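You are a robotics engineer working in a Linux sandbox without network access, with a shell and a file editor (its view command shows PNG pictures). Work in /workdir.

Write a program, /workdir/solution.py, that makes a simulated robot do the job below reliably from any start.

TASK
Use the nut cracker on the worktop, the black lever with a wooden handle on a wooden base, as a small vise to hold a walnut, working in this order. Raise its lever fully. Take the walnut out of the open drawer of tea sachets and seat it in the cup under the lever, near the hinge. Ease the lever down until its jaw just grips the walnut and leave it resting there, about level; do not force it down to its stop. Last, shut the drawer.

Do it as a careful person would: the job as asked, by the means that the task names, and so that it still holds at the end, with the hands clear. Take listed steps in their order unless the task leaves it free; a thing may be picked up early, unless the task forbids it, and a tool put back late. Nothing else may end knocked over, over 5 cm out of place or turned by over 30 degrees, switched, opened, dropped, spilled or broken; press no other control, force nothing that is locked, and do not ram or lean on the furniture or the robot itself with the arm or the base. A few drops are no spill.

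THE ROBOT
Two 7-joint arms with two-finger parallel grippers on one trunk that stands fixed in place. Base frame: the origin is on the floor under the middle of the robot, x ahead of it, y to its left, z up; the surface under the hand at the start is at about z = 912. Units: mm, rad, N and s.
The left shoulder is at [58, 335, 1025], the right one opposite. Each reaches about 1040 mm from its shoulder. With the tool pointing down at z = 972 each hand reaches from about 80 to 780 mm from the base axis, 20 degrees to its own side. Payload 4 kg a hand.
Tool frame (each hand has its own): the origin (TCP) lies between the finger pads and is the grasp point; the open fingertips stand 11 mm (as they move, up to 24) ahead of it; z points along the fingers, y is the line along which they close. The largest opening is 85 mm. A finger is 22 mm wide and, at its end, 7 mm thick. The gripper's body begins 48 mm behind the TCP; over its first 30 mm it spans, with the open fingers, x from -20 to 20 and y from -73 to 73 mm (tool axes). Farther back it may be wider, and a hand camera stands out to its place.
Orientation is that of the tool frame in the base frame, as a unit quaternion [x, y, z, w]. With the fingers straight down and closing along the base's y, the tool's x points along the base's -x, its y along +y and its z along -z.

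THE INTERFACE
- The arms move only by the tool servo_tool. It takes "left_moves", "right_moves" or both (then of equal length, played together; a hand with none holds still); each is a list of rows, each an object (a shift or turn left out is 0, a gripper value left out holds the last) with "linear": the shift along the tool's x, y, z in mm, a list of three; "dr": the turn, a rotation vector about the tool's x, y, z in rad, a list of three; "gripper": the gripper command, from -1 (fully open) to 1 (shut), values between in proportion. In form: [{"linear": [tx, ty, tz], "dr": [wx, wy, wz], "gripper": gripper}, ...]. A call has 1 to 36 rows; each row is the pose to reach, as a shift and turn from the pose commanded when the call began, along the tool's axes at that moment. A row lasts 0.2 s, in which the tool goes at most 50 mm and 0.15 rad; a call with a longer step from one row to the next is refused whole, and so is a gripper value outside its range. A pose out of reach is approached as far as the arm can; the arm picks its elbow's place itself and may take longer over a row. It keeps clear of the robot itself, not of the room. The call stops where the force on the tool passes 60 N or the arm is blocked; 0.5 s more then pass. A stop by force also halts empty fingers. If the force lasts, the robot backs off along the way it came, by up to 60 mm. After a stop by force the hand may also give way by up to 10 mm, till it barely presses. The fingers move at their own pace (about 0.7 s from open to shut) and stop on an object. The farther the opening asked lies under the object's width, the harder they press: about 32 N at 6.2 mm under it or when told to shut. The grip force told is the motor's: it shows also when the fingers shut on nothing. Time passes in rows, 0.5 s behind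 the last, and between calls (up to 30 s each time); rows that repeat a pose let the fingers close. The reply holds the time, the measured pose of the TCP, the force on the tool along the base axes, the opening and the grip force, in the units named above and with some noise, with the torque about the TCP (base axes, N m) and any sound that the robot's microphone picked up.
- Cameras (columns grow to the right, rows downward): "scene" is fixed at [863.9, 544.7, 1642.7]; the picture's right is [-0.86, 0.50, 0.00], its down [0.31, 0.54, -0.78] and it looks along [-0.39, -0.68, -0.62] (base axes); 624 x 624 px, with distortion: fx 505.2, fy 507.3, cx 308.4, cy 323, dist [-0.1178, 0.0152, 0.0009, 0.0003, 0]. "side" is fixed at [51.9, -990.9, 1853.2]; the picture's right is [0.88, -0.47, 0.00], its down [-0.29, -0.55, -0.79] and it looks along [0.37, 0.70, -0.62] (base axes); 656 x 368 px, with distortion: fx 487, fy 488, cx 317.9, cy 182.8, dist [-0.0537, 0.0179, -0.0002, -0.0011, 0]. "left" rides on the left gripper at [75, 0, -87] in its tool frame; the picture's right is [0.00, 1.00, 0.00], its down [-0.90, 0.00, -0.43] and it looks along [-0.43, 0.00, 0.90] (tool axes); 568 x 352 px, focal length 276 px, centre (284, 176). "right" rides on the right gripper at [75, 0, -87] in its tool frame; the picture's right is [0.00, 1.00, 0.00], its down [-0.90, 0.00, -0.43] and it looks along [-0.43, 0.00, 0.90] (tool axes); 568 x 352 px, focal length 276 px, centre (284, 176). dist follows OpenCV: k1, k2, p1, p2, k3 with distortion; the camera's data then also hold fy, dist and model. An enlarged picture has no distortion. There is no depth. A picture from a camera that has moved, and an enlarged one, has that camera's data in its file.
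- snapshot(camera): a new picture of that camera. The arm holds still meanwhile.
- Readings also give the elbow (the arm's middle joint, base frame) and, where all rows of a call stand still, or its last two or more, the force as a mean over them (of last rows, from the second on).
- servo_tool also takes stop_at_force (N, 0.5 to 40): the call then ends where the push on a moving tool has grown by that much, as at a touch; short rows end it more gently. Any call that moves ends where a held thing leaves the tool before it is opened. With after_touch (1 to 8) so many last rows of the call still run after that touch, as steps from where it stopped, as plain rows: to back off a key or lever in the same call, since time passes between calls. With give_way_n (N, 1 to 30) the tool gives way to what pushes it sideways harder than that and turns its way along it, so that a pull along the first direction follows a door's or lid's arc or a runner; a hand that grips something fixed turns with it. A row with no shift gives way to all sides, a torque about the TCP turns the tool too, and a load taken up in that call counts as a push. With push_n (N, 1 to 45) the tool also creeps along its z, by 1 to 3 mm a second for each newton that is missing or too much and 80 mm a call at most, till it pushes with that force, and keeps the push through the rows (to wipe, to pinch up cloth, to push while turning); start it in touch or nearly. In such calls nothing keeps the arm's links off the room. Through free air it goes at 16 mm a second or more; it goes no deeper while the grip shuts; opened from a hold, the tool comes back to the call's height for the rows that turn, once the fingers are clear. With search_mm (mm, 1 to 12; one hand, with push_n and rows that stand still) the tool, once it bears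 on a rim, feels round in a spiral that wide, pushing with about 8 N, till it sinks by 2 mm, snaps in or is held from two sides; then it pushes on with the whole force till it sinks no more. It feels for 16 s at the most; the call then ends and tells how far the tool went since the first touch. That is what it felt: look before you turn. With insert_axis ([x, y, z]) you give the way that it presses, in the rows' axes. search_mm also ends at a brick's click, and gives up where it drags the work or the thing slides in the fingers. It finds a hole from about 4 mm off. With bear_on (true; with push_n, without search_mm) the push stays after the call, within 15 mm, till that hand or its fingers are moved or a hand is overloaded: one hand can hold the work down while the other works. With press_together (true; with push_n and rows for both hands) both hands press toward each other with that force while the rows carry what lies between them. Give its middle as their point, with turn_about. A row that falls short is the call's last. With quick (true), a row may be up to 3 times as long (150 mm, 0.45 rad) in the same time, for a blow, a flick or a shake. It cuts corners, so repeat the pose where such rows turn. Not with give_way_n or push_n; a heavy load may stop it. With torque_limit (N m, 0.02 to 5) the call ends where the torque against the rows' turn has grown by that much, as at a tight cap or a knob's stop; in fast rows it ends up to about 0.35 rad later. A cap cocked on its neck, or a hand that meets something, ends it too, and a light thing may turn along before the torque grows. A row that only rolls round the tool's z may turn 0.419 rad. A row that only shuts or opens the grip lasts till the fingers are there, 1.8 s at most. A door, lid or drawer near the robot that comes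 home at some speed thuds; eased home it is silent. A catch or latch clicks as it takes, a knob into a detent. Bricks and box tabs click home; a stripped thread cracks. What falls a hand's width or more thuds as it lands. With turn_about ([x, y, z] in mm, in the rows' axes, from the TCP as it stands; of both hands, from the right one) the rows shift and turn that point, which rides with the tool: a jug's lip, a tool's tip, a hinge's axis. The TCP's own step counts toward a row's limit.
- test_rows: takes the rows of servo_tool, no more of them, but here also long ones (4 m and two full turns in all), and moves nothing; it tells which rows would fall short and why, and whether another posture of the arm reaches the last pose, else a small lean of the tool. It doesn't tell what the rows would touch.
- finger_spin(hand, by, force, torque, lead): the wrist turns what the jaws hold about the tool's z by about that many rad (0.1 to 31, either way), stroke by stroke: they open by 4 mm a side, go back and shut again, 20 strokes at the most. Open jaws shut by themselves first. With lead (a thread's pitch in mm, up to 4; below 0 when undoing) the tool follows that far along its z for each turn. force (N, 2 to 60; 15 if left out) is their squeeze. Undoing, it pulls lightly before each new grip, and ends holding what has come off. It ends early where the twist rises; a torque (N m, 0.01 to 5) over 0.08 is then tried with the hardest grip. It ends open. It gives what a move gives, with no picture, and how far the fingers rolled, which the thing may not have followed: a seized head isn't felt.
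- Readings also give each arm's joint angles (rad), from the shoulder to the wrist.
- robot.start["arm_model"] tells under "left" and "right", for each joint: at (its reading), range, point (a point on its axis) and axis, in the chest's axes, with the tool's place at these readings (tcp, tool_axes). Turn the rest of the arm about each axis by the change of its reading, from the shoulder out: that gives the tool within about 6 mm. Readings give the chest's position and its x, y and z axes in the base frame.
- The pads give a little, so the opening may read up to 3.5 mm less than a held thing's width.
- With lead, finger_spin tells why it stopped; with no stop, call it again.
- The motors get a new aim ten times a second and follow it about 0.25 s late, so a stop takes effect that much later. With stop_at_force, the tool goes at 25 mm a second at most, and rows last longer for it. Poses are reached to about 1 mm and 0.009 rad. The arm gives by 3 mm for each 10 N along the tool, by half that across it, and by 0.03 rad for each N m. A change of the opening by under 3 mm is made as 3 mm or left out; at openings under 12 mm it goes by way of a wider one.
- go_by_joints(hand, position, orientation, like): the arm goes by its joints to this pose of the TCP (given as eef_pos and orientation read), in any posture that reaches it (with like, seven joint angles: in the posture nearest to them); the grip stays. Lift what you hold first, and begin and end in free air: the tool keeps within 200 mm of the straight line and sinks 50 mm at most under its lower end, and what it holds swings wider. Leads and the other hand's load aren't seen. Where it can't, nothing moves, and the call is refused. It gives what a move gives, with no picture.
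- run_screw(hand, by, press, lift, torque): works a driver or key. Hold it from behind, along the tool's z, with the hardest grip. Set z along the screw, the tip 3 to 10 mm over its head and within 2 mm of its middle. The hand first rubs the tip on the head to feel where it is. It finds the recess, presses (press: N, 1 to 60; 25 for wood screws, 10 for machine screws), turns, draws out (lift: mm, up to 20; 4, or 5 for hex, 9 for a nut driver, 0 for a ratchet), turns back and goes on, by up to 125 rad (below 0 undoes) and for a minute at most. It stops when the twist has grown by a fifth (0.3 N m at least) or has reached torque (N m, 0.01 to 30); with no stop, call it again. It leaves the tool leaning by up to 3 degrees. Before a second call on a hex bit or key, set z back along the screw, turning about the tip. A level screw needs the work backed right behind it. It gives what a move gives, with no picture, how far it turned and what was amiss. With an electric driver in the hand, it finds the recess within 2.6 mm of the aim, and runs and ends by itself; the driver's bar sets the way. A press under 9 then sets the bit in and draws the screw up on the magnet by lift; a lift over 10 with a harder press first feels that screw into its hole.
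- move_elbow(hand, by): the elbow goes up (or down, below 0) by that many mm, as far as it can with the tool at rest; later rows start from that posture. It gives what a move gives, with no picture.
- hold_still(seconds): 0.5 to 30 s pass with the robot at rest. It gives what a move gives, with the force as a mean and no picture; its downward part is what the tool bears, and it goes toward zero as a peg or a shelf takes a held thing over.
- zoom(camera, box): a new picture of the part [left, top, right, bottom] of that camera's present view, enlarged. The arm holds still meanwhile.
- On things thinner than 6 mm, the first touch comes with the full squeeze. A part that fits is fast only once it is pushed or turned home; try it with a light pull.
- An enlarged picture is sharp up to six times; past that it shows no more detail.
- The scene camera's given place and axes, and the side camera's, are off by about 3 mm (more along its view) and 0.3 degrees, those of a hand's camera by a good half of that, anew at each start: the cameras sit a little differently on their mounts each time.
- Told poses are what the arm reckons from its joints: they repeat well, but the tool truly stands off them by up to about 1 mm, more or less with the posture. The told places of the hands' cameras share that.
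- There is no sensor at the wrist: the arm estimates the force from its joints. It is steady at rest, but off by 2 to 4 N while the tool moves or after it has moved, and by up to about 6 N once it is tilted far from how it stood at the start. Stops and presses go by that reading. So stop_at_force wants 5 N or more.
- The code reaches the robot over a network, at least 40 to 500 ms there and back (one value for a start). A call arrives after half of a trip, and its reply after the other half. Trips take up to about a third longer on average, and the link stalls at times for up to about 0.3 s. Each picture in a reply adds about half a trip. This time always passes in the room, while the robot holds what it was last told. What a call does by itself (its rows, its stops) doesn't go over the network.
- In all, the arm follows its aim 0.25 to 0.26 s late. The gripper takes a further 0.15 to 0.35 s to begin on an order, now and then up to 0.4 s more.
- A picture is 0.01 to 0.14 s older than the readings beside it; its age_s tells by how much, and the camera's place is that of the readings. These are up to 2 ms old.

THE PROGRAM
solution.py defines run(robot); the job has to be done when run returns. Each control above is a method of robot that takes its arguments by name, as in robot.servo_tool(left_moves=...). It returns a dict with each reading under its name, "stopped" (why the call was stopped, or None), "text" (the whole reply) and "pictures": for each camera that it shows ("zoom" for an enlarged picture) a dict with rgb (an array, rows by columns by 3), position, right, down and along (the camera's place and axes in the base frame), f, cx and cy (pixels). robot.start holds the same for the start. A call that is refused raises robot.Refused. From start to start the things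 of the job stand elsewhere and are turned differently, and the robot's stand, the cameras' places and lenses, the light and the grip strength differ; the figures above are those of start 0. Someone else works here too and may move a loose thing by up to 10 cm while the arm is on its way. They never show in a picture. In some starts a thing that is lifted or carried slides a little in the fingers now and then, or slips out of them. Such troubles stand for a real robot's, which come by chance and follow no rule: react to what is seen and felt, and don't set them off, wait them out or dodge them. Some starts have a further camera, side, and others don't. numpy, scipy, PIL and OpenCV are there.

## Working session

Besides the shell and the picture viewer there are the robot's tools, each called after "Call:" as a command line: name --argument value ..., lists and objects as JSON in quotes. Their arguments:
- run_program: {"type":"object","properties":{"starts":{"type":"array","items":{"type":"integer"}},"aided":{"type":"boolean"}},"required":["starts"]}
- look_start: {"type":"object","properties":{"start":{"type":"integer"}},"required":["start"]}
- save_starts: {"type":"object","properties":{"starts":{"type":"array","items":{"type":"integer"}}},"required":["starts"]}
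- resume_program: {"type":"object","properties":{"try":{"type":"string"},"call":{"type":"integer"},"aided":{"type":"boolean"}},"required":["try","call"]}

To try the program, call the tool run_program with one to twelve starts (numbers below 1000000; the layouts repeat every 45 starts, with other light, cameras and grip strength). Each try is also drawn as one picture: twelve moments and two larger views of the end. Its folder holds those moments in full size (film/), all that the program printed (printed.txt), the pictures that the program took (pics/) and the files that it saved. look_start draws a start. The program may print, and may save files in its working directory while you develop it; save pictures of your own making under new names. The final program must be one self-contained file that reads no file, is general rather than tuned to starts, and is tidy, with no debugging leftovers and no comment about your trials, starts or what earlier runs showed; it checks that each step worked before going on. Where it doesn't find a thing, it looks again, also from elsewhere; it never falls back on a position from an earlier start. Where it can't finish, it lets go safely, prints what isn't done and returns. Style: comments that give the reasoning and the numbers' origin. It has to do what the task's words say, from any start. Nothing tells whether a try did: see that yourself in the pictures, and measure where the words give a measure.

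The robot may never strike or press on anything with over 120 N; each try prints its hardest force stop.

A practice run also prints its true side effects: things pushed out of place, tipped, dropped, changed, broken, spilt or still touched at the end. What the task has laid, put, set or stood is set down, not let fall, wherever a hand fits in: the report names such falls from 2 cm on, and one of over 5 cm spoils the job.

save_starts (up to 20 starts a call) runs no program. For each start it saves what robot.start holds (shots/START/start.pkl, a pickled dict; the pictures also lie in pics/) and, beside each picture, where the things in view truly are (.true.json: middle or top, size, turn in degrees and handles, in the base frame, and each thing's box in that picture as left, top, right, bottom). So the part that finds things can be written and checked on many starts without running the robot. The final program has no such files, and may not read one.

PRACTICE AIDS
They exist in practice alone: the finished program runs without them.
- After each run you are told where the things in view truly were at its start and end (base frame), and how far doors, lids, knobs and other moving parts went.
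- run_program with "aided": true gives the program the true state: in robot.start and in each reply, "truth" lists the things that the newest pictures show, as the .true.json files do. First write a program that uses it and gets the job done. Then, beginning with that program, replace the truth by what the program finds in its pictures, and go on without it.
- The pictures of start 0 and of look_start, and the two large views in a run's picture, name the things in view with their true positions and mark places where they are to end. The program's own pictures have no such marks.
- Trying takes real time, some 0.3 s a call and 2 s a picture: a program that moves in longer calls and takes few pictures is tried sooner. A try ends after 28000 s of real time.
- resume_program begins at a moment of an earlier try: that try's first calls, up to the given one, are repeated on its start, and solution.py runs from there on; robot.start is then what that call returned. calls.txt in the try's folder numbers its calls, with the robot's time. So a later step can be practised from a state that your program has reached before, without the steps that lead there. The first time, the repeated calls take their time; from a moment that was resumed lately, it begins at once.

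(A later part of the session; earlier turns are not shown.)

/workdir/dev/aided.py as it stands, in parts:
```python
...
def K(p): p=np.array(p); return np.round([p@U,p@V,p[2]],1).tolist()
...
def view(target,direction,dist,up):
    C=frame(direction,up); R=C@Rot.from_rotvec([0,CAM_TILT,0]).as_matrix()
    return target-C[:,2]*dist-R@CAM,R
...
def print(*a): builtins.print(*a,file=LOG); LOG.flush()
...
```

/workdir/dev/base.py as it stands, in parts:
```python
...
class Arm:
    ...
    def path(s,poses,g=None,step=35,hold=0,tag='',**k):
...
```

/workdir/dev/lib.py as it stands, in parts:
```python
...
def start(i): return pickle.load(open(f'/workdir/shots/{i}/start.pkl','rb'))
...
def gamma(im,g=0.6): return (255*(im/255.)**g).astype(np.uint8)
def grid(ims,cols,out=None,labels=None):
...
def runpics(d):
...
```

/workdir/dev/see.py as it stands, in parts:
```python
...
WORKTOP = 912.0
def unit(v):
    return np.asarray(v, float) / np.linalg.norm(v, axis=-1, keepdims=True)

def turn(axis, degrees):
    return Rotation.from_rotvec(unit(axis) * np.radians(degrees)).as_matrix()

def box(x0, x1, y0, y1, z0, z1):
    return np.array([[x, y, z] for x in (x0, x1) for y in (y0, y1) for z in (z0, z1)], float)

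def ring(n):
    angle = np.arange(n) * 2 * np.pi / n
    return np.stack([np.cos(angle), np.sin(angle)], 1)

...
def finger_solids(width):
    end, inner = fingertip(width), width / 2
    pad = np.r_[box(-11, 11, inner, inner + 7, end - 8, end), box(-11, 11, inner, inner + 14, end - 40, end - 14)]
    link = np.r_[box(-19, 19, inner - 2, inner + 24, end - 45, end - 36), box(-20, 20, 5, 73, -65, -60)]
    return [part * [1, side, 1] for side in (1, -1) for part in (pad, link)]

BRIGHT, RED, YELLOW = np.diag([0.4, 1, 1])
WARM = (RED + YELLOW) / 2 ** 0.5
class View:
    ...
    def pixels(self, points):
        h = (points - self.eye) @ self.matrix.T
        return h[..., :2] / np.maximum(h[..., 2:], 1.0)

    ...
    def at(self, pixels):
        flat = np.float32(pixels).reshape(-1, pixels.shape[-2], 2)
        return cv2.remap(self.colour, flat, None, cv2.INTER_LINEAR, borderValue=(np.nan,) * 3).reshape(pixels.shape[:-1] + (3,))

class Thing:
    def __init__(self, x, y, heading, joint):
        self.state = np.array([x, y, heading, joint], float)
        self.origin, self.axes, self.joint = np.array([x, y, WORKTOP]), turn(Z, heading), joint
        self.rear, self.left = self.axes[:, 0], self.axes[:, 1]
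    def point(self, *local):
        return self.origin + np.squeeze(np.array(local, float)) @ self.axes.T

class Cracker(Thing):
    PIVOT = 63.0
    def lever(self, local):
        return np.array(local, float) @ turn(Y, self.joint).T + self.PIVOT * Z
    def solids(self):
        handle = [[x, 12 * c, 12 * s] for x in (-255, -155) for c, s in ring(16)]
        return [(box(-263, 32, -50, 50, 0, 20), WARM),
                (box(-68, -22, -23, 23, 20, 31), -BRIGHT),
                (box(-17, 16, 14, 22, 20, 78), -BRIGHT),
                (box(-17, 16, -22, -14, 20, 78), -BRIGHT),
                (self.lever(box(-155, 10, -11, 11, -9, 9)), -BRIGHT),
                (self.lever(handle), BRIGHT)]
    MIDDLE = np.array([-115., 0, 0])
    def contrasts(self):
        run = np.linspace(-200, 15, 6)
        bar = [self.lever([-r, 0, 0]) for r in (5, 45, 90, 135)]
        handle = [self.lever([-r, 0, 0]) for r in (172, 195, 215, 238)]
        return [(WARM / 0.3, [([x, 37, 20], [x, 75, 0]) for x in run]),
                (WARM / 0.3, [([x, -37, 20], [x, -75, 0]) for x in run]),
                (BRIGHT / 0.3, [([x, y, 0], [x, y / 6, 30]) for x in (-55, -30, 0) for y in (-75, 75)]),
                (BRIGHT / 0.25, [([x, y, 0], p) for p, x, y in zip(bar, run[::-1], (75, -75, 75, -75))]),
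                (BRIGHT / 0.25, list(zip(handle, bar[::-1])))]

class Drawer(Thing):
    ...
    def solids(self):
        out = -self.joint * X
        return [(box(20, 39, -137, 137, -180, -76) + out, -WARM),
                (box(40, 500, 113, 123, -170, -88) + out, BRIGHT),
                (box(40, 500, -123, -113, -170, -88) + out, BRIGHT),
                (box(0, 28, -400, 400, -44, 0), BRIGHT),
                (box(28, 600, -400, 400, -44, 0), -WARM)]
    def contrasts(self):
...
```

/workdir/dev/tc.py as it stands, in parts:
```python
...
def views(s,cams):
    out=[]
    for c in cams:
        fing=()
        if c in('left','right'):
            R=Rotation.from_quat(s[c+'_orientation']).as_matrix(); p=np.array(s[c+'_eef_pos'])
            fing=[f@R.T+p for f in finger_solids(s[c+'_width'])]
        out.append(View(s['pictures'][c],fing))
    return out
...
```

```bash
cd /workdir; cat > dev/dv.py <<'E'
import sys; sys.path.insert(0,'dev')
from lib import start,truth,K,U,V,grid,gamma,runpics
import see as S
from see import *
RUNS=['007_start17']+['008_start%d'%i for i in (86,55,73,69,65,50)]
def mkview(p):
    fing=()
    if p.get('pose'):
        fing=[f@np.array(p['pose'][1]).T+p['pose'][0] for f in finger_solids(p['width'])]
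    return View(p,fing)
def tcr(T):
    L=T['nut cracker lever']; ax=np.array(L['axis']); return Cracker(*L['pivot'][:2],np.degrees(np.arctan2(ax[1],ax[0]))-90,L['now'])
def tdr(T):
    d=T['toaster drawer']; D=np.array(d['centre'])+(39+d['now']-250)*U; return Drawer(*D[:2],-45,d['now'])
def overlay(p,things,s=2,crop=None,g=0.7,pts=None):
    v=mkview(p); im=cv2.resize(gamma(p['rgb'],g),None,fx=s,fy=s,interpolation=cv2.INTER_CUBIC)
    m=cv2.resize(np.isnan(v.colour[...,0]).astype(np.uint8),None,fx=s,fy=s,interpolation=cv2.INTER_NEAREST)
    cs,_=cv2.findContours(m,cv2.RETR_LIST,cv2.CHAIN_APPROX_NONE); cv2.drawContours(im,cs,-1,(255,0,255),1)
    for th in things:
        for sol,q in th.solids():
            px=(v.pixels(th.point(sol))+0.5)*s-0.5
            h=cv2.convexHull((px*16).clip(-1e6,1e6).astype(np.int32)); cv2.polylines(im,[h],True,(0,255,255),1,cv2.LINE_AA,4)
    if pts is not None:
        for q,c in pts: cv2.circle(im,tuple((((np.array(q)+0.5)*s-0.5)*16).astype(int)),20,c,-1,cv2.LINE_AA,4)
    if crop: im=im[crop[1]*s:crop[3]*s,crop[0]*s:crop[2]*s]
    return np.ascontiguousarray(im)
if __name__=='__main__':
    P=runpics('runs/'+RUNS[int(sys.argv[1])])
    tags=sys.argv[2].split(',')
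    grid([overlay(P[t],[tcr(P[t]['truth']) if t not in('drawer','drawerz','dview','prewal','shut') else tdr(P[t]['truth'])]) for t in tags],2,'dev/o.png',tags)
E
python3 dev/dv.py 6 prelever,side29,precup,side0,drawer,dview
```

```text
(no output)
```

View /workdir/dev/o.png

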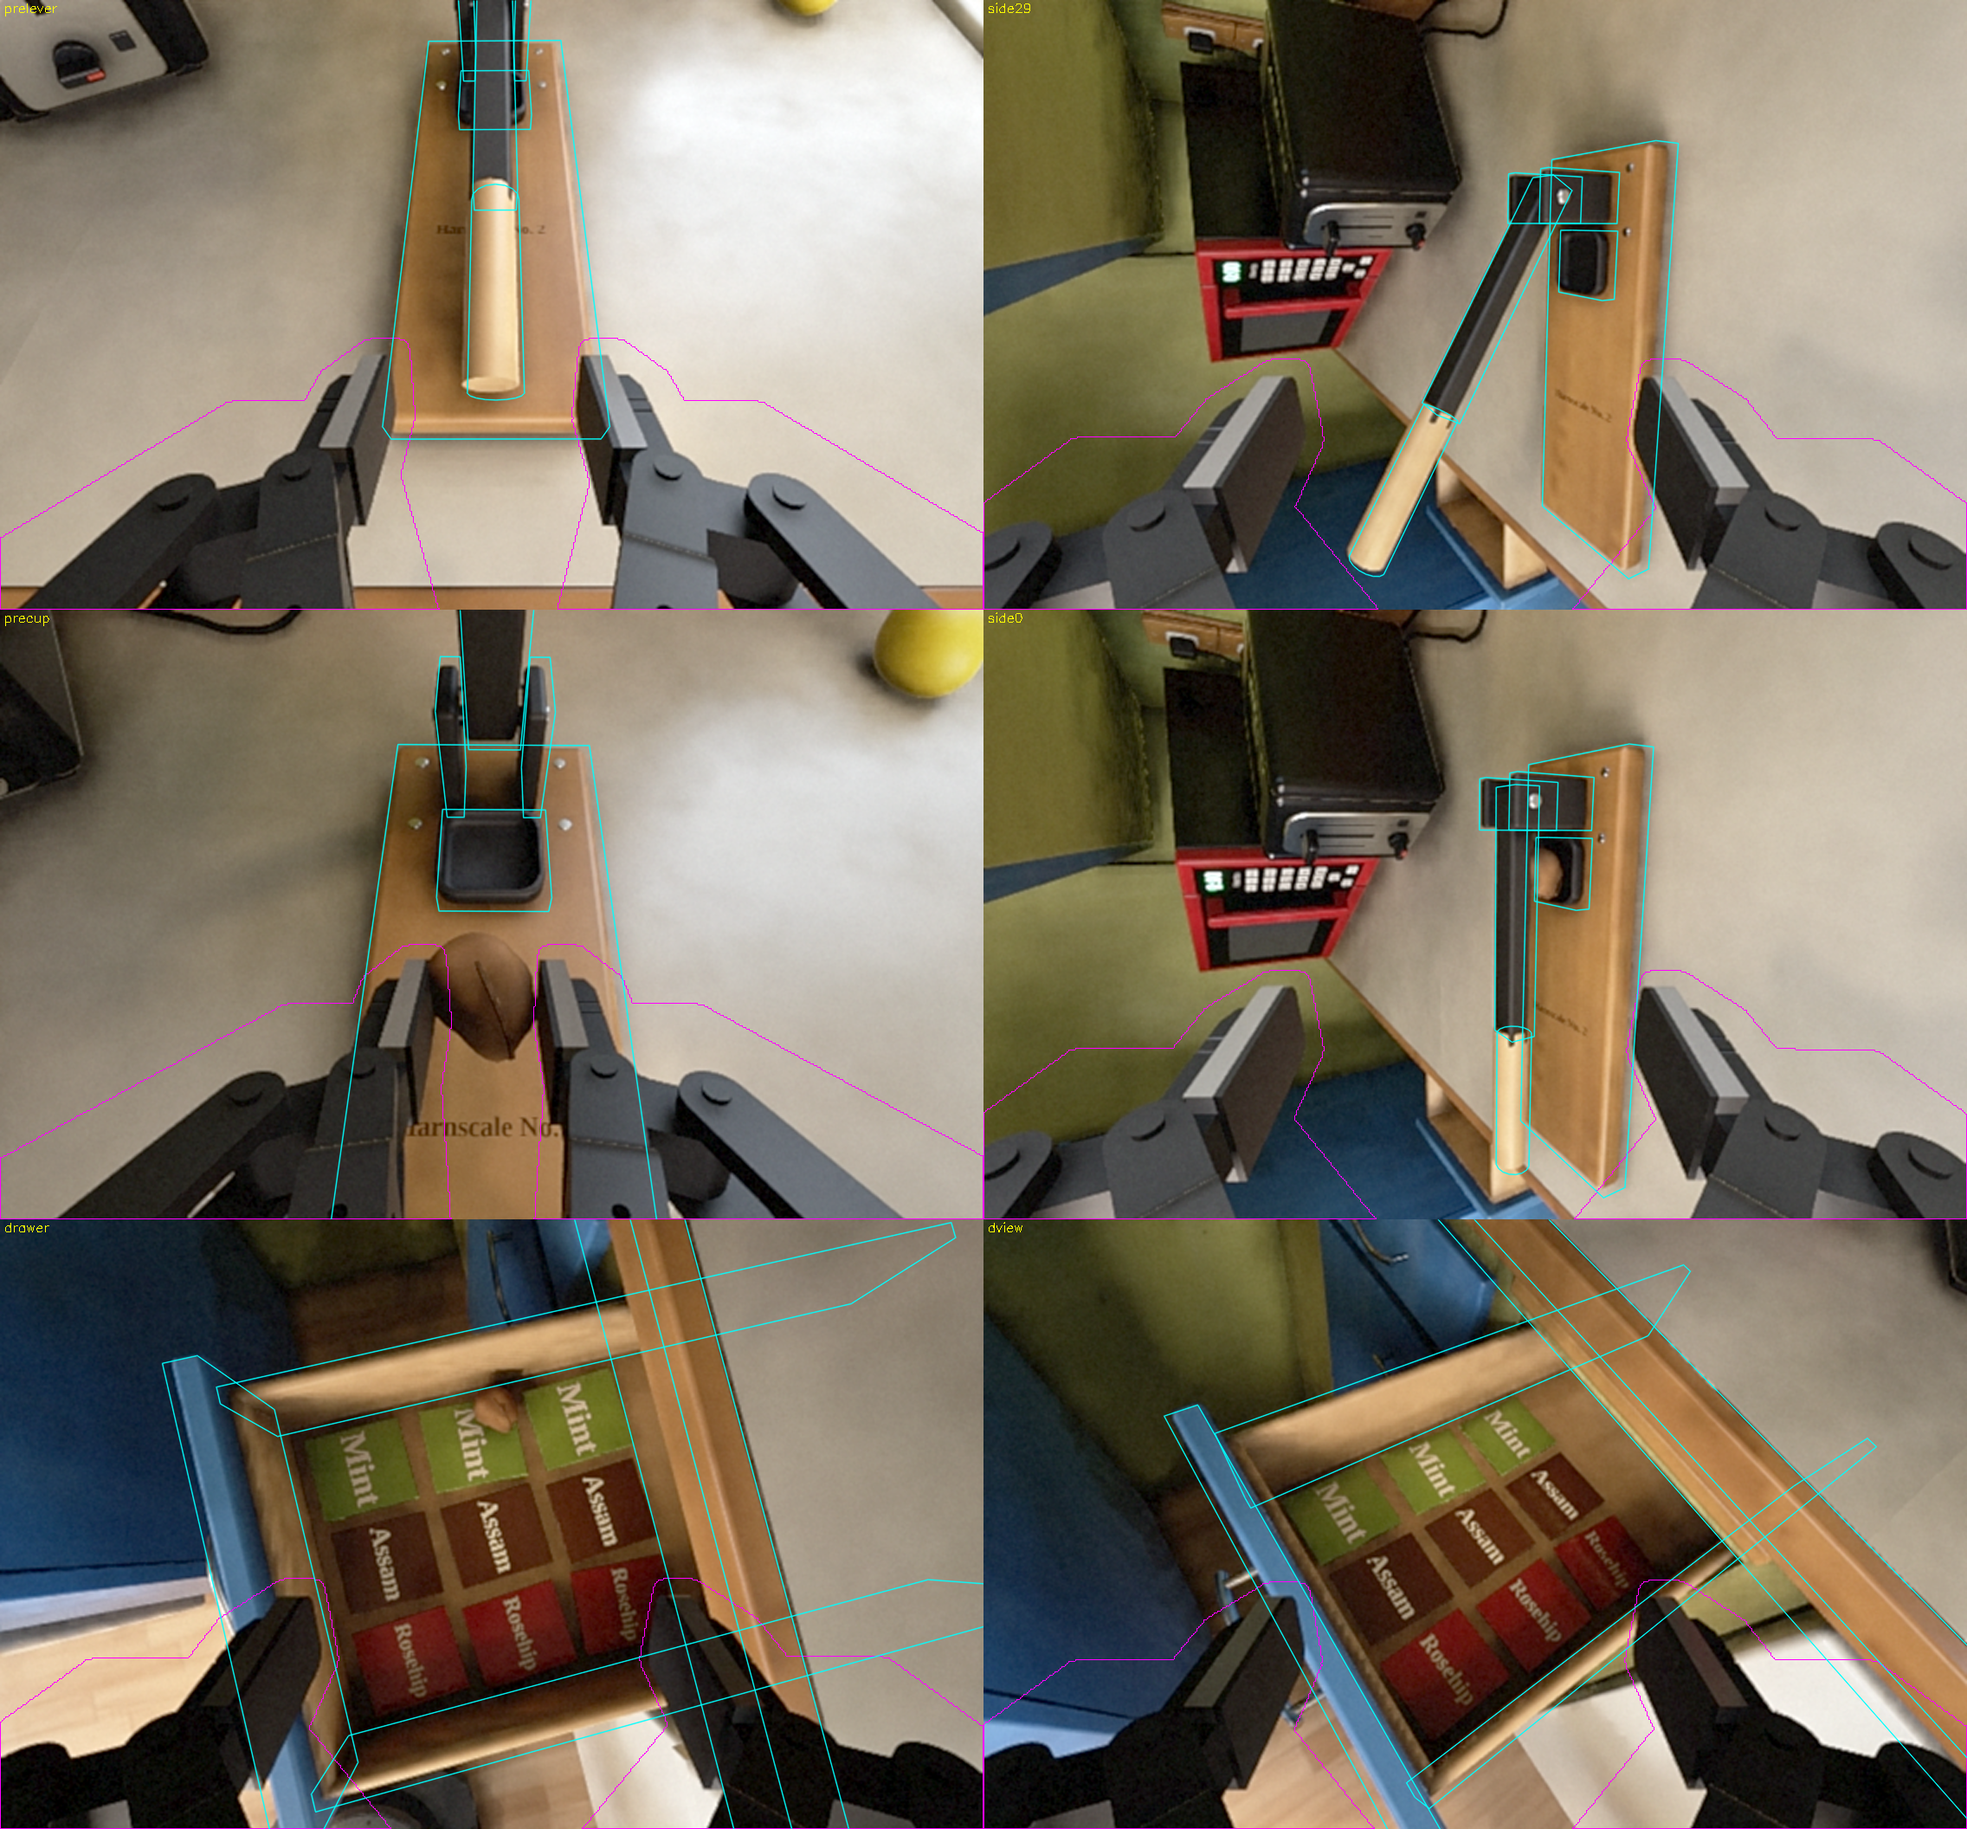

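```bash
cd /workdir; python3 - <<'E'
s=open('dev/see.py').read()
s=s.replace('''def box(x0, x1, y0, y1, z0, z1):
    return np.array([[x, y, z] for x in (x0, x1) for y in (y0, y1) for z in (z0, z1)], float)
''','''def box(x0, x1, y0, y1, z0, z1, bevel=0.0):
    corners = np.array([[x, y, z] for x in (x0, x1) for y in (y0, y1) for z in (z0, z1)], float)
    inward = np.sign(corners.mean(0) - corners) * bevel
    return np.concatenate([corners + inward * (1 - axis) for axis in (X, Y, Z)]) if bevel else corners
''')
i=s.index('    def solids(self):\n        handle'); j=s.index('    MIDDLE = np.array([-115.')
s=s[:i]+'''    def solids(self):
        d=self.d
        handle = [[x, d['hr'] * c, d['hr'] * s] for x in (d['h0'], d['h1']) for c, s in ring(16)]
        return [(box(d['b0'], d['b1'], -d['bw'], d['bw'], 0, d['bz'], 2.5), WARM),
                (box(d['c0'], d['c1'], -d['cw'], d['cw'], 17, d['cz'], 3), -BRIGHT),
                (box(d['k0'], d['k1'], d['ki'], d['ko'], 18, d['kz'], 2), -BRIGHT),
                (box(d['k0'], d['k1'], -d['ko'], -d['ki'], 18, d['kz'], 2), -BRIGHT),
                (self.lever(box(d['h1'], 10, -d['lw'], d['lw'], d['l0'], d['l1'], 1.5)), -BRIGHT),
                (self.lever(handle), BRIGHT)]
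    d=dict(hr=12,h0=-255,h1=-155,b0=-263,b1=32,bw=50,bz=20,c0=-68,c1=-22,cw=23,cz=31,k0=-17,k1=16,ki=14,ko=22,kz=78,lw=11,l0=-9,l1=9)
'''+s[j:]
i=s.index('        out = -self.joint * X'); j=s.index('    def contrasts(self):\n        rows')
s=s[:i]+'''        out = -self.joint * X; d=self.d
        return [(box(d['f0'], d['f1'], -d['fw'], d['fw'], -180, d['fz'], 1.5) + out, -WARM),
                (box(d['f1'], 500, 113, d['wo'], -165, d['wz']) + out, BRIGHT),
                (box(d['f1'], 500, -d['wo'], -113, -165, d['wz']) + out, BRIGHT),
                (box(d['f1'], d['f1']+10, -113, 113, -165, d['wz']) + out, None),
                (box(d['f1'], 500, -113, 113, -170, -163) + out, None),
                (box(0, 600, -600, 600, -35, -1), None),
                (box(d['s'], 600, -600, 600, -1, 0), -WARM)]
    d=dict(f0=20,f1=39,fw=137,fz=-76,wo=123,wz=-88,s=28)
'''+s[j:]
s+='''
def depth_to(solid, eye, rays):
    faces = ConvexHull(solid).equations
    slope = rays @ faces[:, :3].T
    reach = -(faces[:, :3] @ eye + faces[:, 3]) / np.where(np.abs(slope) < 1e-9, 1e-9, slope)
    enter, leave = np.where(slope < 0, reach, 0).max(-1), np.where(slope < 0, np.inf, reach).min(-1)
    return np.where(enter < leave, enter, np.inf)

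def outline(view, thing):
    solids = [(thing.point(solid), quality) for solid, quality in thing.solids()]
    corners = np.concatenate([solid for solid, _ in solids])
    found, first = [], 0
    for own, (solid, quality) in enumerate(solids):
        first += len(solid)
        if quality is None:
            continue
        hull = ConvexHull(solid)
        facing = hull.equations @ np.r_[view.eye, 1] > 0
        for face, beside in zip(hull.simplices[facing], hull.neighbors[facing]):
            for k in np.flatnonzero(~facing[beside]):
                i, j = np.delete(face, k)
                normal = unit(np.cross(solid[i] - view.eye, solid[j] - view.eye))
                normal *= np.sign(normal @ (solid[i] - solid.mean(0)))
                n = round(np.linalg.norm(solid[i] - solid[j]) / 4)
                found += [(own, first - len(solid) + i, first - len(solid) + j, (t + 0.5) / n, *normal, *quality) for t in range(n)]
    found = np.array(found)
    owner, ends, part = found[:, 0], found[:, 1:3].astype(int), found[:, 3:4]
    normals, qualities = found[:, 4:7], found[:, 7:]
    def place(other):
        corners = other.point(np.concatenate([solid for solid, _ in other.solids()]))
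        return corners[ends[:, 0]] * (1 - part) + corners[ends[:, 1]] * part
    points = place(thing)
    distance = np.linalg.norm(points - view.eye, axis=1)
    keep = np.isfinite(view.at(view.pixels(points))[:, 0])
    for other, (solid, quality) in enumerate(solids):
        alike = (qualities == quality).all(1) if quality is not None else False
        for side in (-2, 2):
            depth = depth_to(solid, view.eye, unit(points + side * normals - view.eye))
            keep &= (owner == other) | ~((depth < distance - 5) | (np.isfinite(depth) & alike))
    return (lambda other: place(other)[keep]), normals[keep], qualities[keep], distance[keep] / view.focal, owner[keep]

def edge_strength(view, points, normals, qualities, size, offsets):
    steps = offsets[:, None] + [-1.25, 1.25]
    colours = view.at(view.pixels(points[:, None] + steps.ravel()[:, None] * (size[:, None] * normals)[:, None]))
    profile = np.einsum("pok,pk->po", colours, qualities).reshape(len(points), -1, 2)
    return np.tanh(np.nan_to_num(profile[..., 0] - profile[..., 1]).clip(0) / 0.25)

def fit(view, thing, doubt=(20, 20, 8, 8), spreads=(8, 4, 2, 1.2)):
    for spread in spreads:
        place, normals, qualities, size, owner = outline(view, thing)
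        if len(size) < 40:
            return thing, 0.0
        points = place(thing)
        lever = np.stack([((place(type(thing)(*(thing.state + 0.1 * e))) - points) * normals).sum(1) / (0.1 * size) for e in np.eye(4)], 1)
        offsets = np.arange(-3.5 * spread, 3.5 * spread + 0.1, 0.5)
        strength = edge_strength(view, points, normals, qualities, size, offsets) ** 3
        change = np.zeros(4)
        for _ in range(12):
            pull = strength * np.exp(-0.5 * ((offsets - (lever @ change)[:, None]) / spread) ** 2)
            total = pull.sum(1) + 1e-9
            weight = total / (total + 0.15)
            change = np.linalg.solve(lever.T * weight @ lever + np.diag(1 / np.square(doubt)), lever.T @ (weight * (pull @ offsets) / total))
        thing = type(thing)(*(thing.state + change))
    met = edge_strength(view, place(thing), normals, qualities, size, np.arange(-1.5, 2)).max(1) > 0.2
    return thing, met.mean()
'''
open('dev/see.py','w').write(s)
E
cat > dev/tf.py <<'E'
from dv import *
import time
rng=np.random.default_rng(0)
CT=['look','prelever','side29','side80','precup','over','placed','side80b','side28','prepush','side0']; DT=['drawer','drawerz','prewal','dview']
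tags=CT if sys.argv[1]=='c' else DT
PP=[runpics('runs/'+r) for r in RUNS]
for t in tags:
    out=[]
    for P in PP:
        if t not in P: continue
        p=P[t]; v=mkview(p); T=(tcr if t in CT else tdr)(p['truth'])
        g=type(T)(*(T.state+rng.normal(size=4)*[4,4,2,2])); t0=time.time()
        f,q=fit(v,g); e=f.state-T.state; e[:2]=K(np.r_[e[:2],0])[:2]
        out.append('%5.1f %4.1f %4.1f %4.1f %.2f'%(*e,q))
    print('%-8s'%t,'|'.join(out))
print(time.time()-t0)
E
python3 dev/tf.py c; python3 dev/tf.py d
```

```text
look      -1.5  1.0 -0.0 -0.4 0.96|  4.1 -2.7 -0.3  1.1 0.95| -3.5  1.2  0.2 -4.9 0.93|  5.4 -1.4  0.4  2.0 0.92| -1.8  1.4  0.6 -2.3 0.96|  4.6  0.1  0.3  0.6 0.96|  3.1  3.4  0.2  0.4 0.95
prelever  -2.0  0.2 -0.1  1.2 0.97| -1.4 -3.5 -0.5  2.6 0.97|  0.6  0.3 -0.1  0.6 0.95| -0.6 -1.6  0.2  3.2 0.98|  2.0  1.5  0.6 -0.5 0.92|  4.7  0.4  0.4  0.8 0.95|  1.7  3.0  0.2  1.1 0.98
side29    -2.1  1.4 -0.4  0.0 0.94| -0.9 -2.2  0.1 -0.2 0.94| -0.5  1.5 -0.4  0.1 0.90|  3.6 -3.1  0.9 -0.8 0.97| -0.2  0.9  0.4 -0.1 0.97|  3.5 -0.0  0.2 -0.3 0.94|  0.6  5.1  0.3 -0.1 0.97
side80    -2.0  1.5 -0.3  0.3 0.88| -0.6 -1.7  1.0 -0.0 0.91| -1.2  2.0 -0.0  0.3 0.93|  3.1 -1.7  2.1 -1.3 0.89| -1.1  1.4  0.4 -0.2 0.86|  3.4  1.1  0.5 -0.2 0.94|  1.2  5.4  0.7 -0.4 0.95
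precup    -0.9  0.2 -1.0 -23.2 0.94|  3.2 -2.6 -0.8 11.1 0.95| -0.8  0.4 -0.7 -46.3 0.79|  1.2 -1.5  0.4 -40.0 0.00| -0.8  0.7  0.0 -47.1 0.77|  5.4  0.6  0.3  1.9 0.99|  3.1  1.9 -0.3  5.1 0.92
over       0.5  0.3 -0.0  1.2 0.81|  4.5 -2.2 -0.2  1.2 0.84|  1.9  0.3 -1.3  0.9 0.88|  3.8 -2.3  0.1  1.3 0.79| -0.0  0.4 -0.9  0.2 0.85|  4.0 -0.2 -0.3  1.2 0.88|  3.7  1.6  0.5  0.9 0.84
placed    -0.2  0.1 -1.7  4.2 0.89|  2.4 -2.3 -1.2  5.8 0.97|  0.3  0.5 -1.8  3.6 0.94|  6.4 -2.0  0.0  1.4 0.81| -0.7  0.2 -1.4  1.8 0.89|  5.0 -0.2 -0.5  2.5 0.92|  2.3  1.6 -1.2  4.3 0.92
side80b   -2.3  1.7 -0.4  0.3 0.84| -0.4 -1.8  1.0  0.0 0.89| -1.0  2.3  0.1  0.2 0.92|  2.2 -1.4  2.0 -1.0 0.86| -0.6  1.2  0.3 -0.2 0.87|  3.4  0.8  0.2  9.8 0.77|  0.7  5.0  0.7 -0.4 0.93
side28    -1.7  1.2 -0.9 -0.4 0.92| -1.7 -2.3  0.6  0.2 0.90| -1.2  1.6 -0.4 -0.0 0.92|  3.6 -3.0  0.9 -0.8 0.94| -1.0  1.5  0.1 -0.1 0.95|  3.5  0.8  0.1 -0.2 0.94|  1.0  4.6  0.3 -0.0 0.93
prepush   -4.3  0.4 -0.4  2.8 0.92| -1.0 -2.7 -0.2  2.1 0.93| -3.5  0.9 -0.3  2.7 0.94| -0.7 -1.7  0.5  2.7 0.95| -2.7  1.7  0.3  1.4 0.93|  2.7  0.4  0.1  1.0 0.94| -1.4  2.9  0.1  2.2 0.93
side0     -1.6 -0.1 -2.3 -1.3 0.93| -1.0 -3.8 -1.3 -1.0 0.94| -0.9  0.8 -1.2 -0.3 0.97|  1.8 -6.0 -4.8 -3.6 0.85| -1.0  0.7 -0.6 -0.5 0.92|  3.2  0.0 -0.6 -0.3 0.96|  0.9  3.7 -0.6 -0.4 0.92
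0.06310677528381348
drawer     1.8 -2.3 -0.5  0.1 0.96|  5.8 -2.3 -0.3  0.9 0.89|  2.5 -1.9 -0.4  0.2 0.88|  6.2 -1.4  0.0  0.5 0.90|  5.1 -2.0 -0.1  2.2 0.92|  5.3  1.7 -0.0 -1.7 0.95|  1.5 -0.6  0.0  0.5 0.87
drawerz   -1.9 -0.7 -2.0 -0.4 0.00|  5.6 -1.0 -0.4 -0.4 0.81|  2.8 -0.9  0.0 -0.8 0.92|-11.7  0.1  0.5  1.6 0.83|  6.2 -0.9  1.1  1.8 0.72|  5.3  2.7 -0.1  1.5 0.81|  1.4  1.0 -0.0 -1.2 0.80
prewal     6.1 -2.8  1.2 -2.5 0.71|  7.6 -3.3  1.7 -1.0 0.82|  3.1 -3.0  0.5 -4.7 0.84| 33.3 -4.0  1.6 -2.7 0.59|  3.1 -2.2  1.9 -2.3 0.65| 10.2 -1.3  2.1  4.0 0.75|  1.5 -7.1  0.0 -7.5 0.55
dview     -2.0 -3.1  0.0 -3.2 0.98|  6.7 -1.6 -0.0  0.1 0.94|  1.6 -1.3 -0.1 -2.0 0.96|  7.5 -1.4  0.6  0.4 0.93|  5.2 -1.8  0.2  1.1 0.97|  7.7  1.9  0.2  2.1 0.97|  0.1  0.8  0.3 -3.1 0.94
0.06551384925842285
```

```bash
cd /workdir; cat > dev/t3.py <<'E'
from dv import *
ims=[]
for r in RUNS[1:]:
    p=runpics('runs/'+r)['look']; v=View(p); s=4
    im=cv2.resize(gamma(p['rgb'],0.7),None,fx=s,fy=s,interpolation=cv2.INTER_CUBIC)
    R=np.array(p['pose'][1]); o=np.array(p['pose'][0])
    for side in(1,-1):
        sol=box(-11,11,42.6,49.6,-27,11)*[1,side,1]
        px=((v.pixels(sol@R.T+o)+0.5)*s-0.5)
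        for i in range(8):
            for j in range(i):
                if bin(i^j).count('1')==1: cv2.line(im,tuple((px[i]*16).astype(int)),tuple((px[j]*16).astype(int)),(0,255,255),1,cv2.LINE_AA,4)
    ims.append(np.hstack([im[200*s:352*s,80*s:200*s],im[200*s:352*s,368*s:488*s]]))
grid(ims,2,'dev/o.png',RUNS[1:])
E
python3 dev/t3.py
```

```text
(no output)
```

View /workdir/dev/o.png

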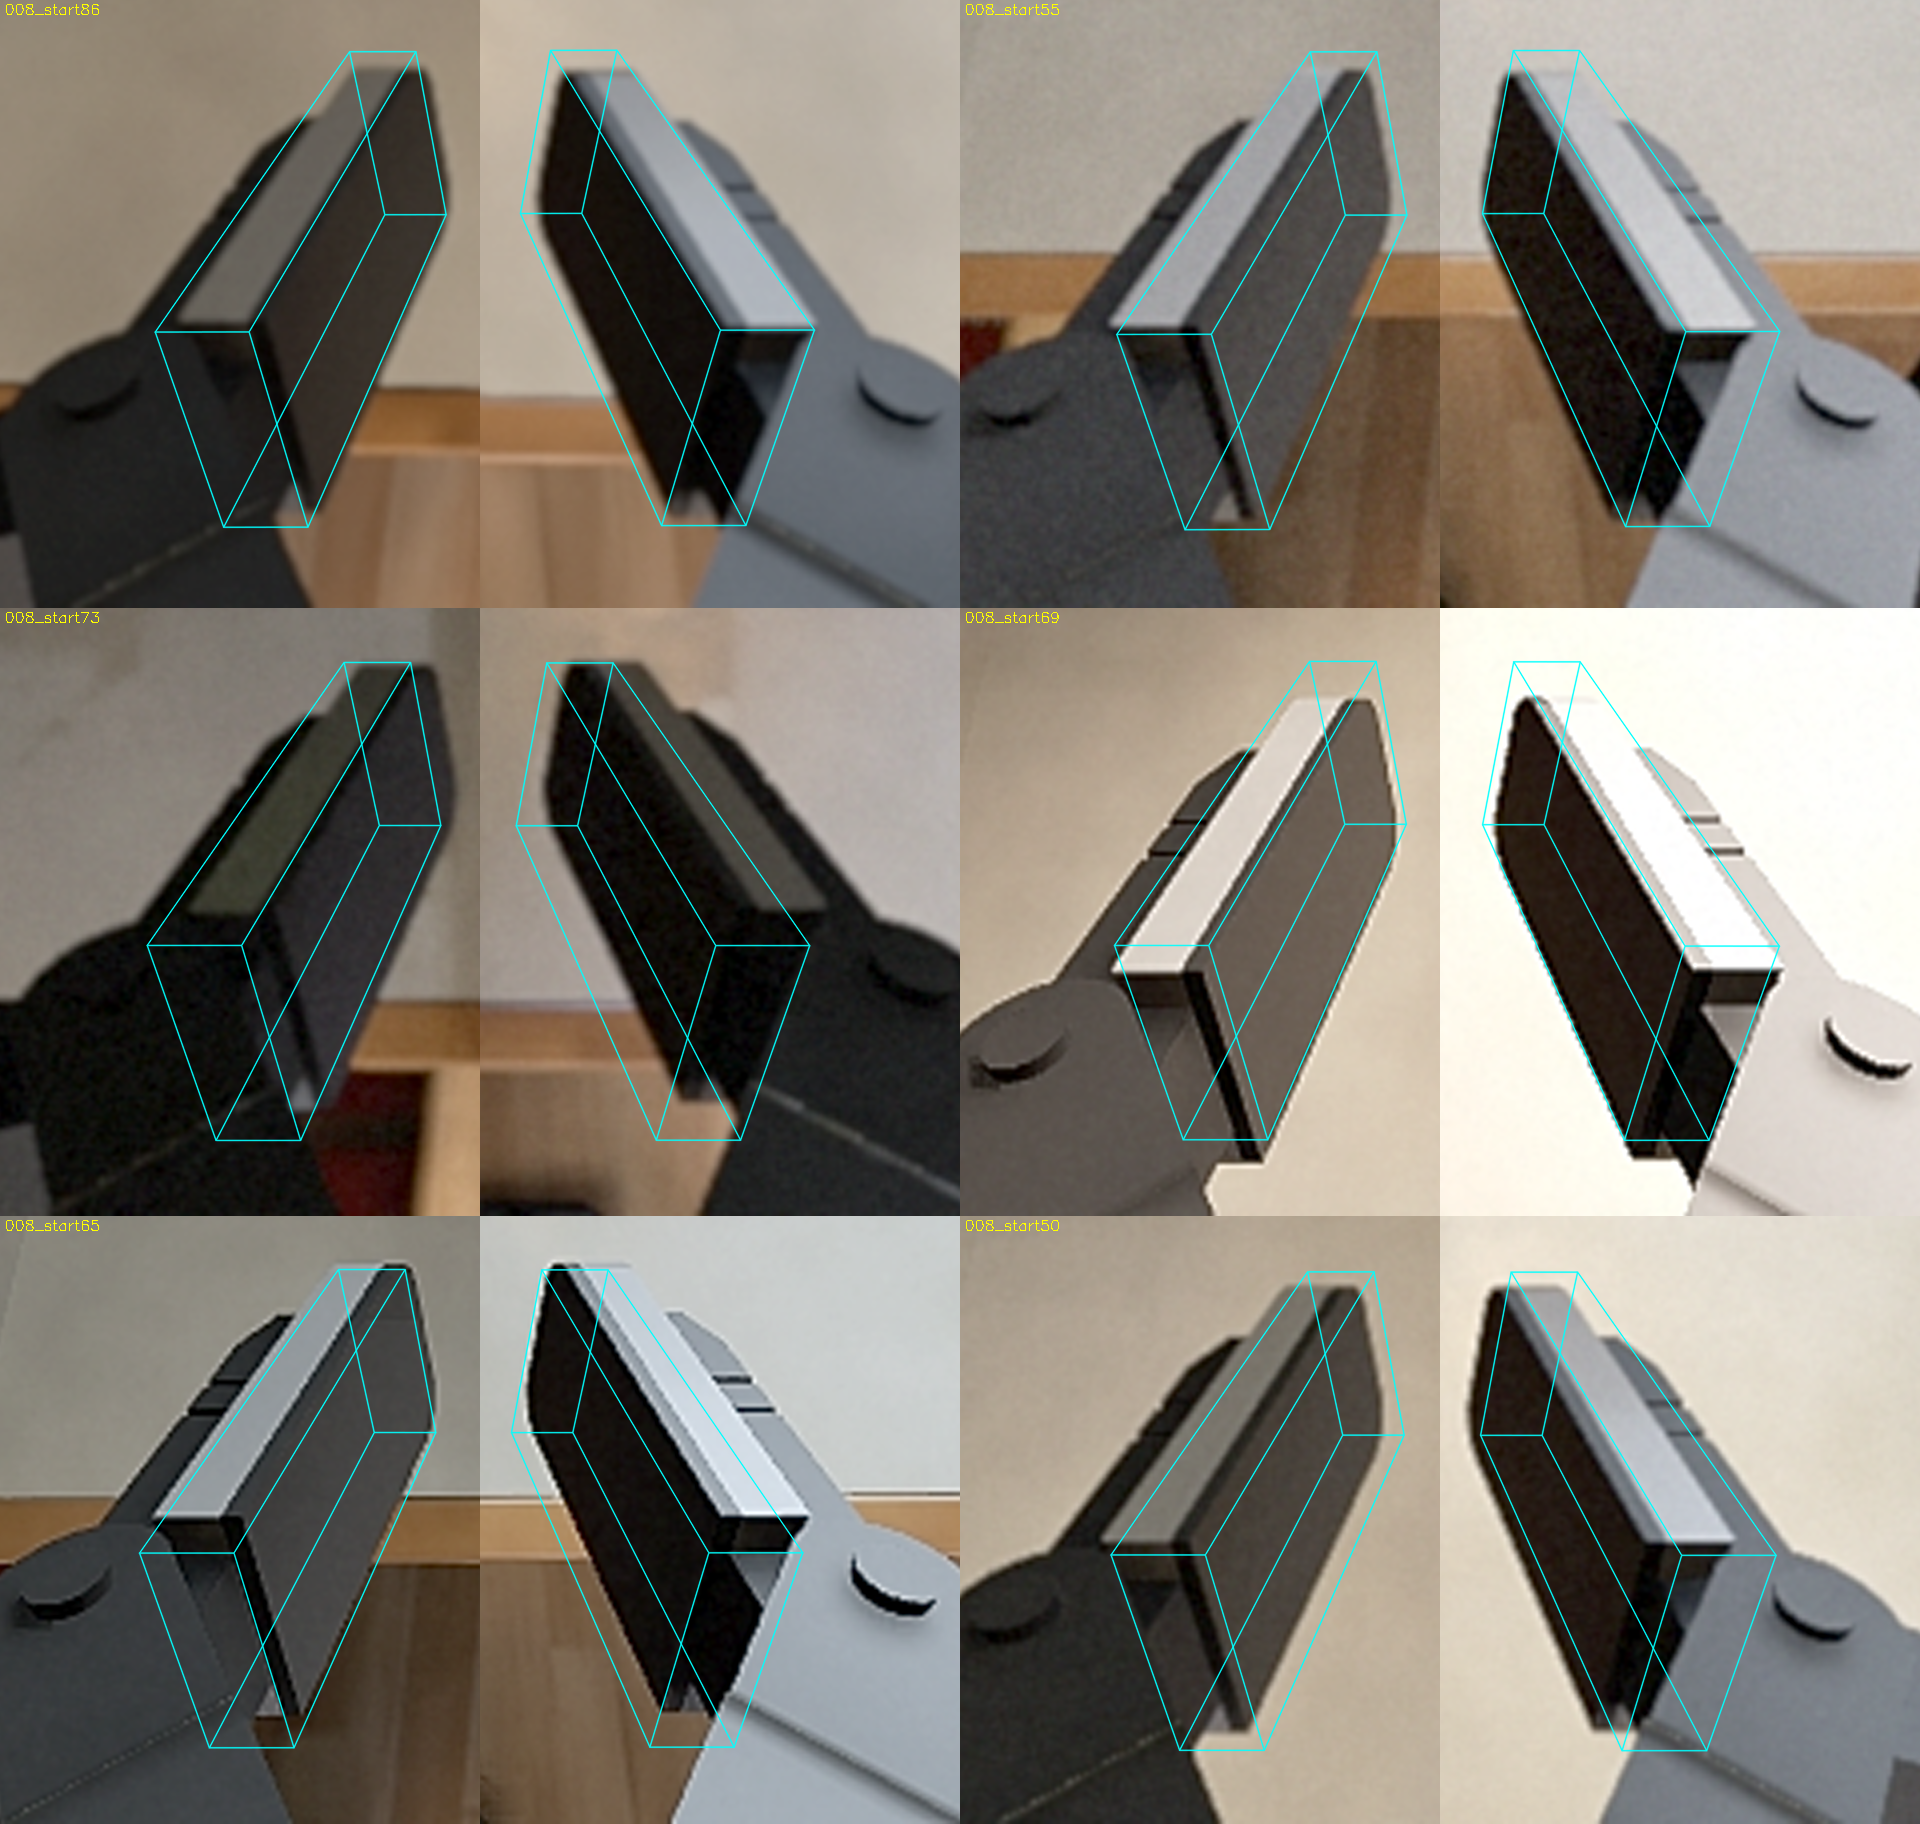

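```bash
cd /workdir; python3 - <<'E'
s=open('dev/see.py').read()
i=s.index('class Thing:'); j=s.index('class Cracker')
s=s[:i]+'''class Thing:
    def __init__(self, *state):
        self.state = np.array(state, float)
        self.origin, self.axes, self.joint = np.r_[state[:2], WORKTOP], turn(Z, state[2]), state[3]
        self.rear, self.left = self.axes[:, 0], self.axes[:, 1]
    def shifted(self, change):
        return type(self)(*(self.state + change))
    def point(self, *local):
        return self.origin + np.squeeze(np.array(local, float)) @ self.axes.T

class Pads(Thing):
    def __init__(self, tcp, axes, state=(0, 0, 0)):
        self.tcp, self.axes, self.state = tcp, axes, np.array(state, float)
        self.origin = tcp + axes @ self.state
    def shifted(self, change):
        return Pads(self.tcp, self.axes, self.state + change)
    def solids(self):
        d=self.d
        return [(part * [1, side, 1], quality) for side in (1, -1) for part, quality in
                ((box(d['x0'], d['x1'], d['y'], d['y']+0.1, d['z0'], d['z1']), -BRIGHT), (box(10.9, 11, d['y0'], d['y1'], d['t0'], 10), BRIGHT))]
    d=dict(x0=-11,x1=11,y=42.6,z0=-26,z1=10.5,y0=44,y1=49.6,t0=-26)

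'''+s[j:]
s=s.replace("place(type(thing)(*(thing.state + 0.1 * e)))","place(thing.shifted(0.1 * e))").replace("for e in np.eye(4)","for e in np.eye(len(doubt))").replace("change = np.zeros(4)","change = np.zeros(len(doubt))").replace("thing = type(thing)(*(thing.state + change))","thing = thing.shifted(change)")
s=s.replace("n = round(np.linalg.norm(solid[i] - solid[j]) / 4)","n = round(np.linalg.norm(solid[i] - solid[j]) / spacing)")
s=s.replace("        hull = ConvexHull(solid)\n","        hull = ConvexHull(solid)\n        spacing = np.linalg.norm(solid.mean(0) - view.eye) / 70\n")
open('dev/see.py','w').write(s)
E
cat > dev/cal.py <<'E'
from dv import *
def residuals(view,thing,spread=1.2):
    place,normals,qualities,size,owner=outline(view,thing); pts=place(thing)
    offsets=np.arange(-5,5.1,0.25)
    st=edge_strength(view,pts,normals,qualities,size,offsets)**3
    pull=st*np.exp(-0.5*(offsets/2.5)**2); tot=pull.sum(1)+1e-9
    return place,normals,size,pts,pull@offsets/tot,tot/(tot+0.3)
def calibrate(cls,data,keys,free,rounds=6,prior=0.3):
    """data: (view,thing); free: sigma per state entry of each view's own nuisance"""
    truth=[t for v,t in data]; cur=list(truth)
    for it in range(rounds):
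        n=len(keys); A=np.eye(n)*prior; b=np.zeros(n); per=[]
        for k,(v,_) in enumerate(data):
            t=cur[k]; place,normals,size,pts,r,w=residuals(v,t)
            w=w/(1+(r/1.5)**2)*0.1
            Jd=[]
            for key in keys:
                cls.d[key]+=0.1; Jd.append(((place(t)-pts)*normals).sum(1)/(0.1*size)); cls.d[key]-=0.1
            Jd=np.array(Jd).T
            Js=np.stack([((place(t.shifted(0.1*e))-pts)*normals).sum(1)/(0.1*size) for e in np.eye(len(free))],1)
            Pm=np.diag(1/np.square(free)); S=Js.T*w@Js+Pm; g=Js.T@(w*r)-Pm@(t.state-truth[k].state); C=Jd.T*w@Js
            A+=Jd.T*w@Jd-C@np.linalg.solve(S,C.T); b+=Jd.T@(w*r)-C@np.linalg.solve(S,g); per.append((S,g,C))
        dd=np.linalg.solve(A,b)
        for key,x in zip(keys,dd): cls.d[key]+=1.3*x
        cur=[t.shifted(np.linalg.solve(S,g-C.T@dd)) for t,(S,g,C) in zip(cur,per)]
    print({k:round(float(x),1) for k,x in cls.d.items()}); return cur
def padviews():
    data=[]
    for i in range(45):
        s=start(i)
        for c in('right','left'):
            data.append((View(s['pictures'][c]),Pads(np.array(s[c+'_eef_pos']),Rotation.from_quat(s[c+'_orientation']).as_matrix())))
    return data
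if __name__=='__main__':
    data=padviews()
    for r in RUNS:
        P=runpics('runs/'+r)
        for t in('look','side29','side80','side0','drawer'):
            p=P[t]
            if p['width']>84.5: data.append((View(p),Pads(np.array(p['pose'][0]),np.array(p['pose'][1]))))
    F=[fit(v,t,(2,2,2)) for v,t in data]
    E=np.array([f.state for f,q in F]); Q=np.array([q for f,q in F])
    print('right',E[:90:2].mean(0).round(2),E[:90:2].std(0).round(2),np.percentile(Q[:90:2],[0,10,50]).round(2))
    print('left',E[1:90:2].mean(0).round(2),E[1:90:2].std(0).round(2),np.percentile(Q[1:90:2],[0,10,50]).round(2))
    print(np.c_[E,Q][90:].round(1))
    d2=[(v,f) for (v,t),(f,q) in zip(data[:90:2]+data[90:],F[:90:2]+F[90:])]
    calibrate(Pads,d2,list(Pads.d),(1.7,1.7,1.7))
E
python3 dev/cal.py
```

```text
right [ 0.67  0.04 -2.23] [1.58 1.29 2.33] [0.68 0.8  0.85]
left [ 0.62  0.08 -1.28] [1.59 1.37 2.19] [0.84 0.88 0.91]
[[-0.7 -0.9 -2.5  0.9]
 [-0.3 -1.  -2.3  0.9]
 [ 0.2  0.6 -1.4  0.9]
 [-0.3  1.1 -0.6  0.8]
 [-0.6  0.9 -0.7  0.8]
 [-0.3  1.3 -0.7  0.8]
 [10.5  0.6 -1.8  0.5]
 [ 0.2 -1.4 -1.7  0.8]
 [ 0.2 -0.9 -0.9  0.9]
 [-0.3 -0.9 -0.6  0.9]
 [-0.  -1.  -0.9  0.9]
 [ 1.  -0.9 -1.6  0.8]
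 [ 2.3  2.2 -0.6  0.9]
 [ 1.6  2.5 -0.2  0.8]
 [ 1.9  2.6 -0.2  0.8]
 [ 2.   2.4 -0.3  0.8]
 [11.7  1.7 -1.2  0.5]
 [-0.7 -0.2 -3.8  0.9]
 [-1.   0.1 -8.9  0.7]
 [-1.3  0.1 -8.5  0.7]
 [-0.9  0.1 -9.   0.7]
 [10.3  0.9 -4.1  0.4]
 [ 2.8  0.4 -1.1  0.9]
 [ 2.7  0.5 -6.4  0.7]
 [ 2.6  0.2 -2.3  0.8]
 [ 2.6  0.3 -6.5  0.7]
 [ 2.8  0.6 -2.3  0.8]
 [ 0.2 -2.1 -0.8  0.9]
 [ 0.  -1.6 -0.1  0.8]
 [ 0.2 -2.2  0.2  0.9]
 [ 0.  -1.6  0.1  0.8]
 [ 0.8 -1.  -1.2  0.8]]
{'x0': -10.4, 'x1': 12.0, 'y': 42.7, 'z0': -26.3, 'z1': 11.8, 'y0': 43.6, 'y1': 49.4, 't0': -24.9}
```

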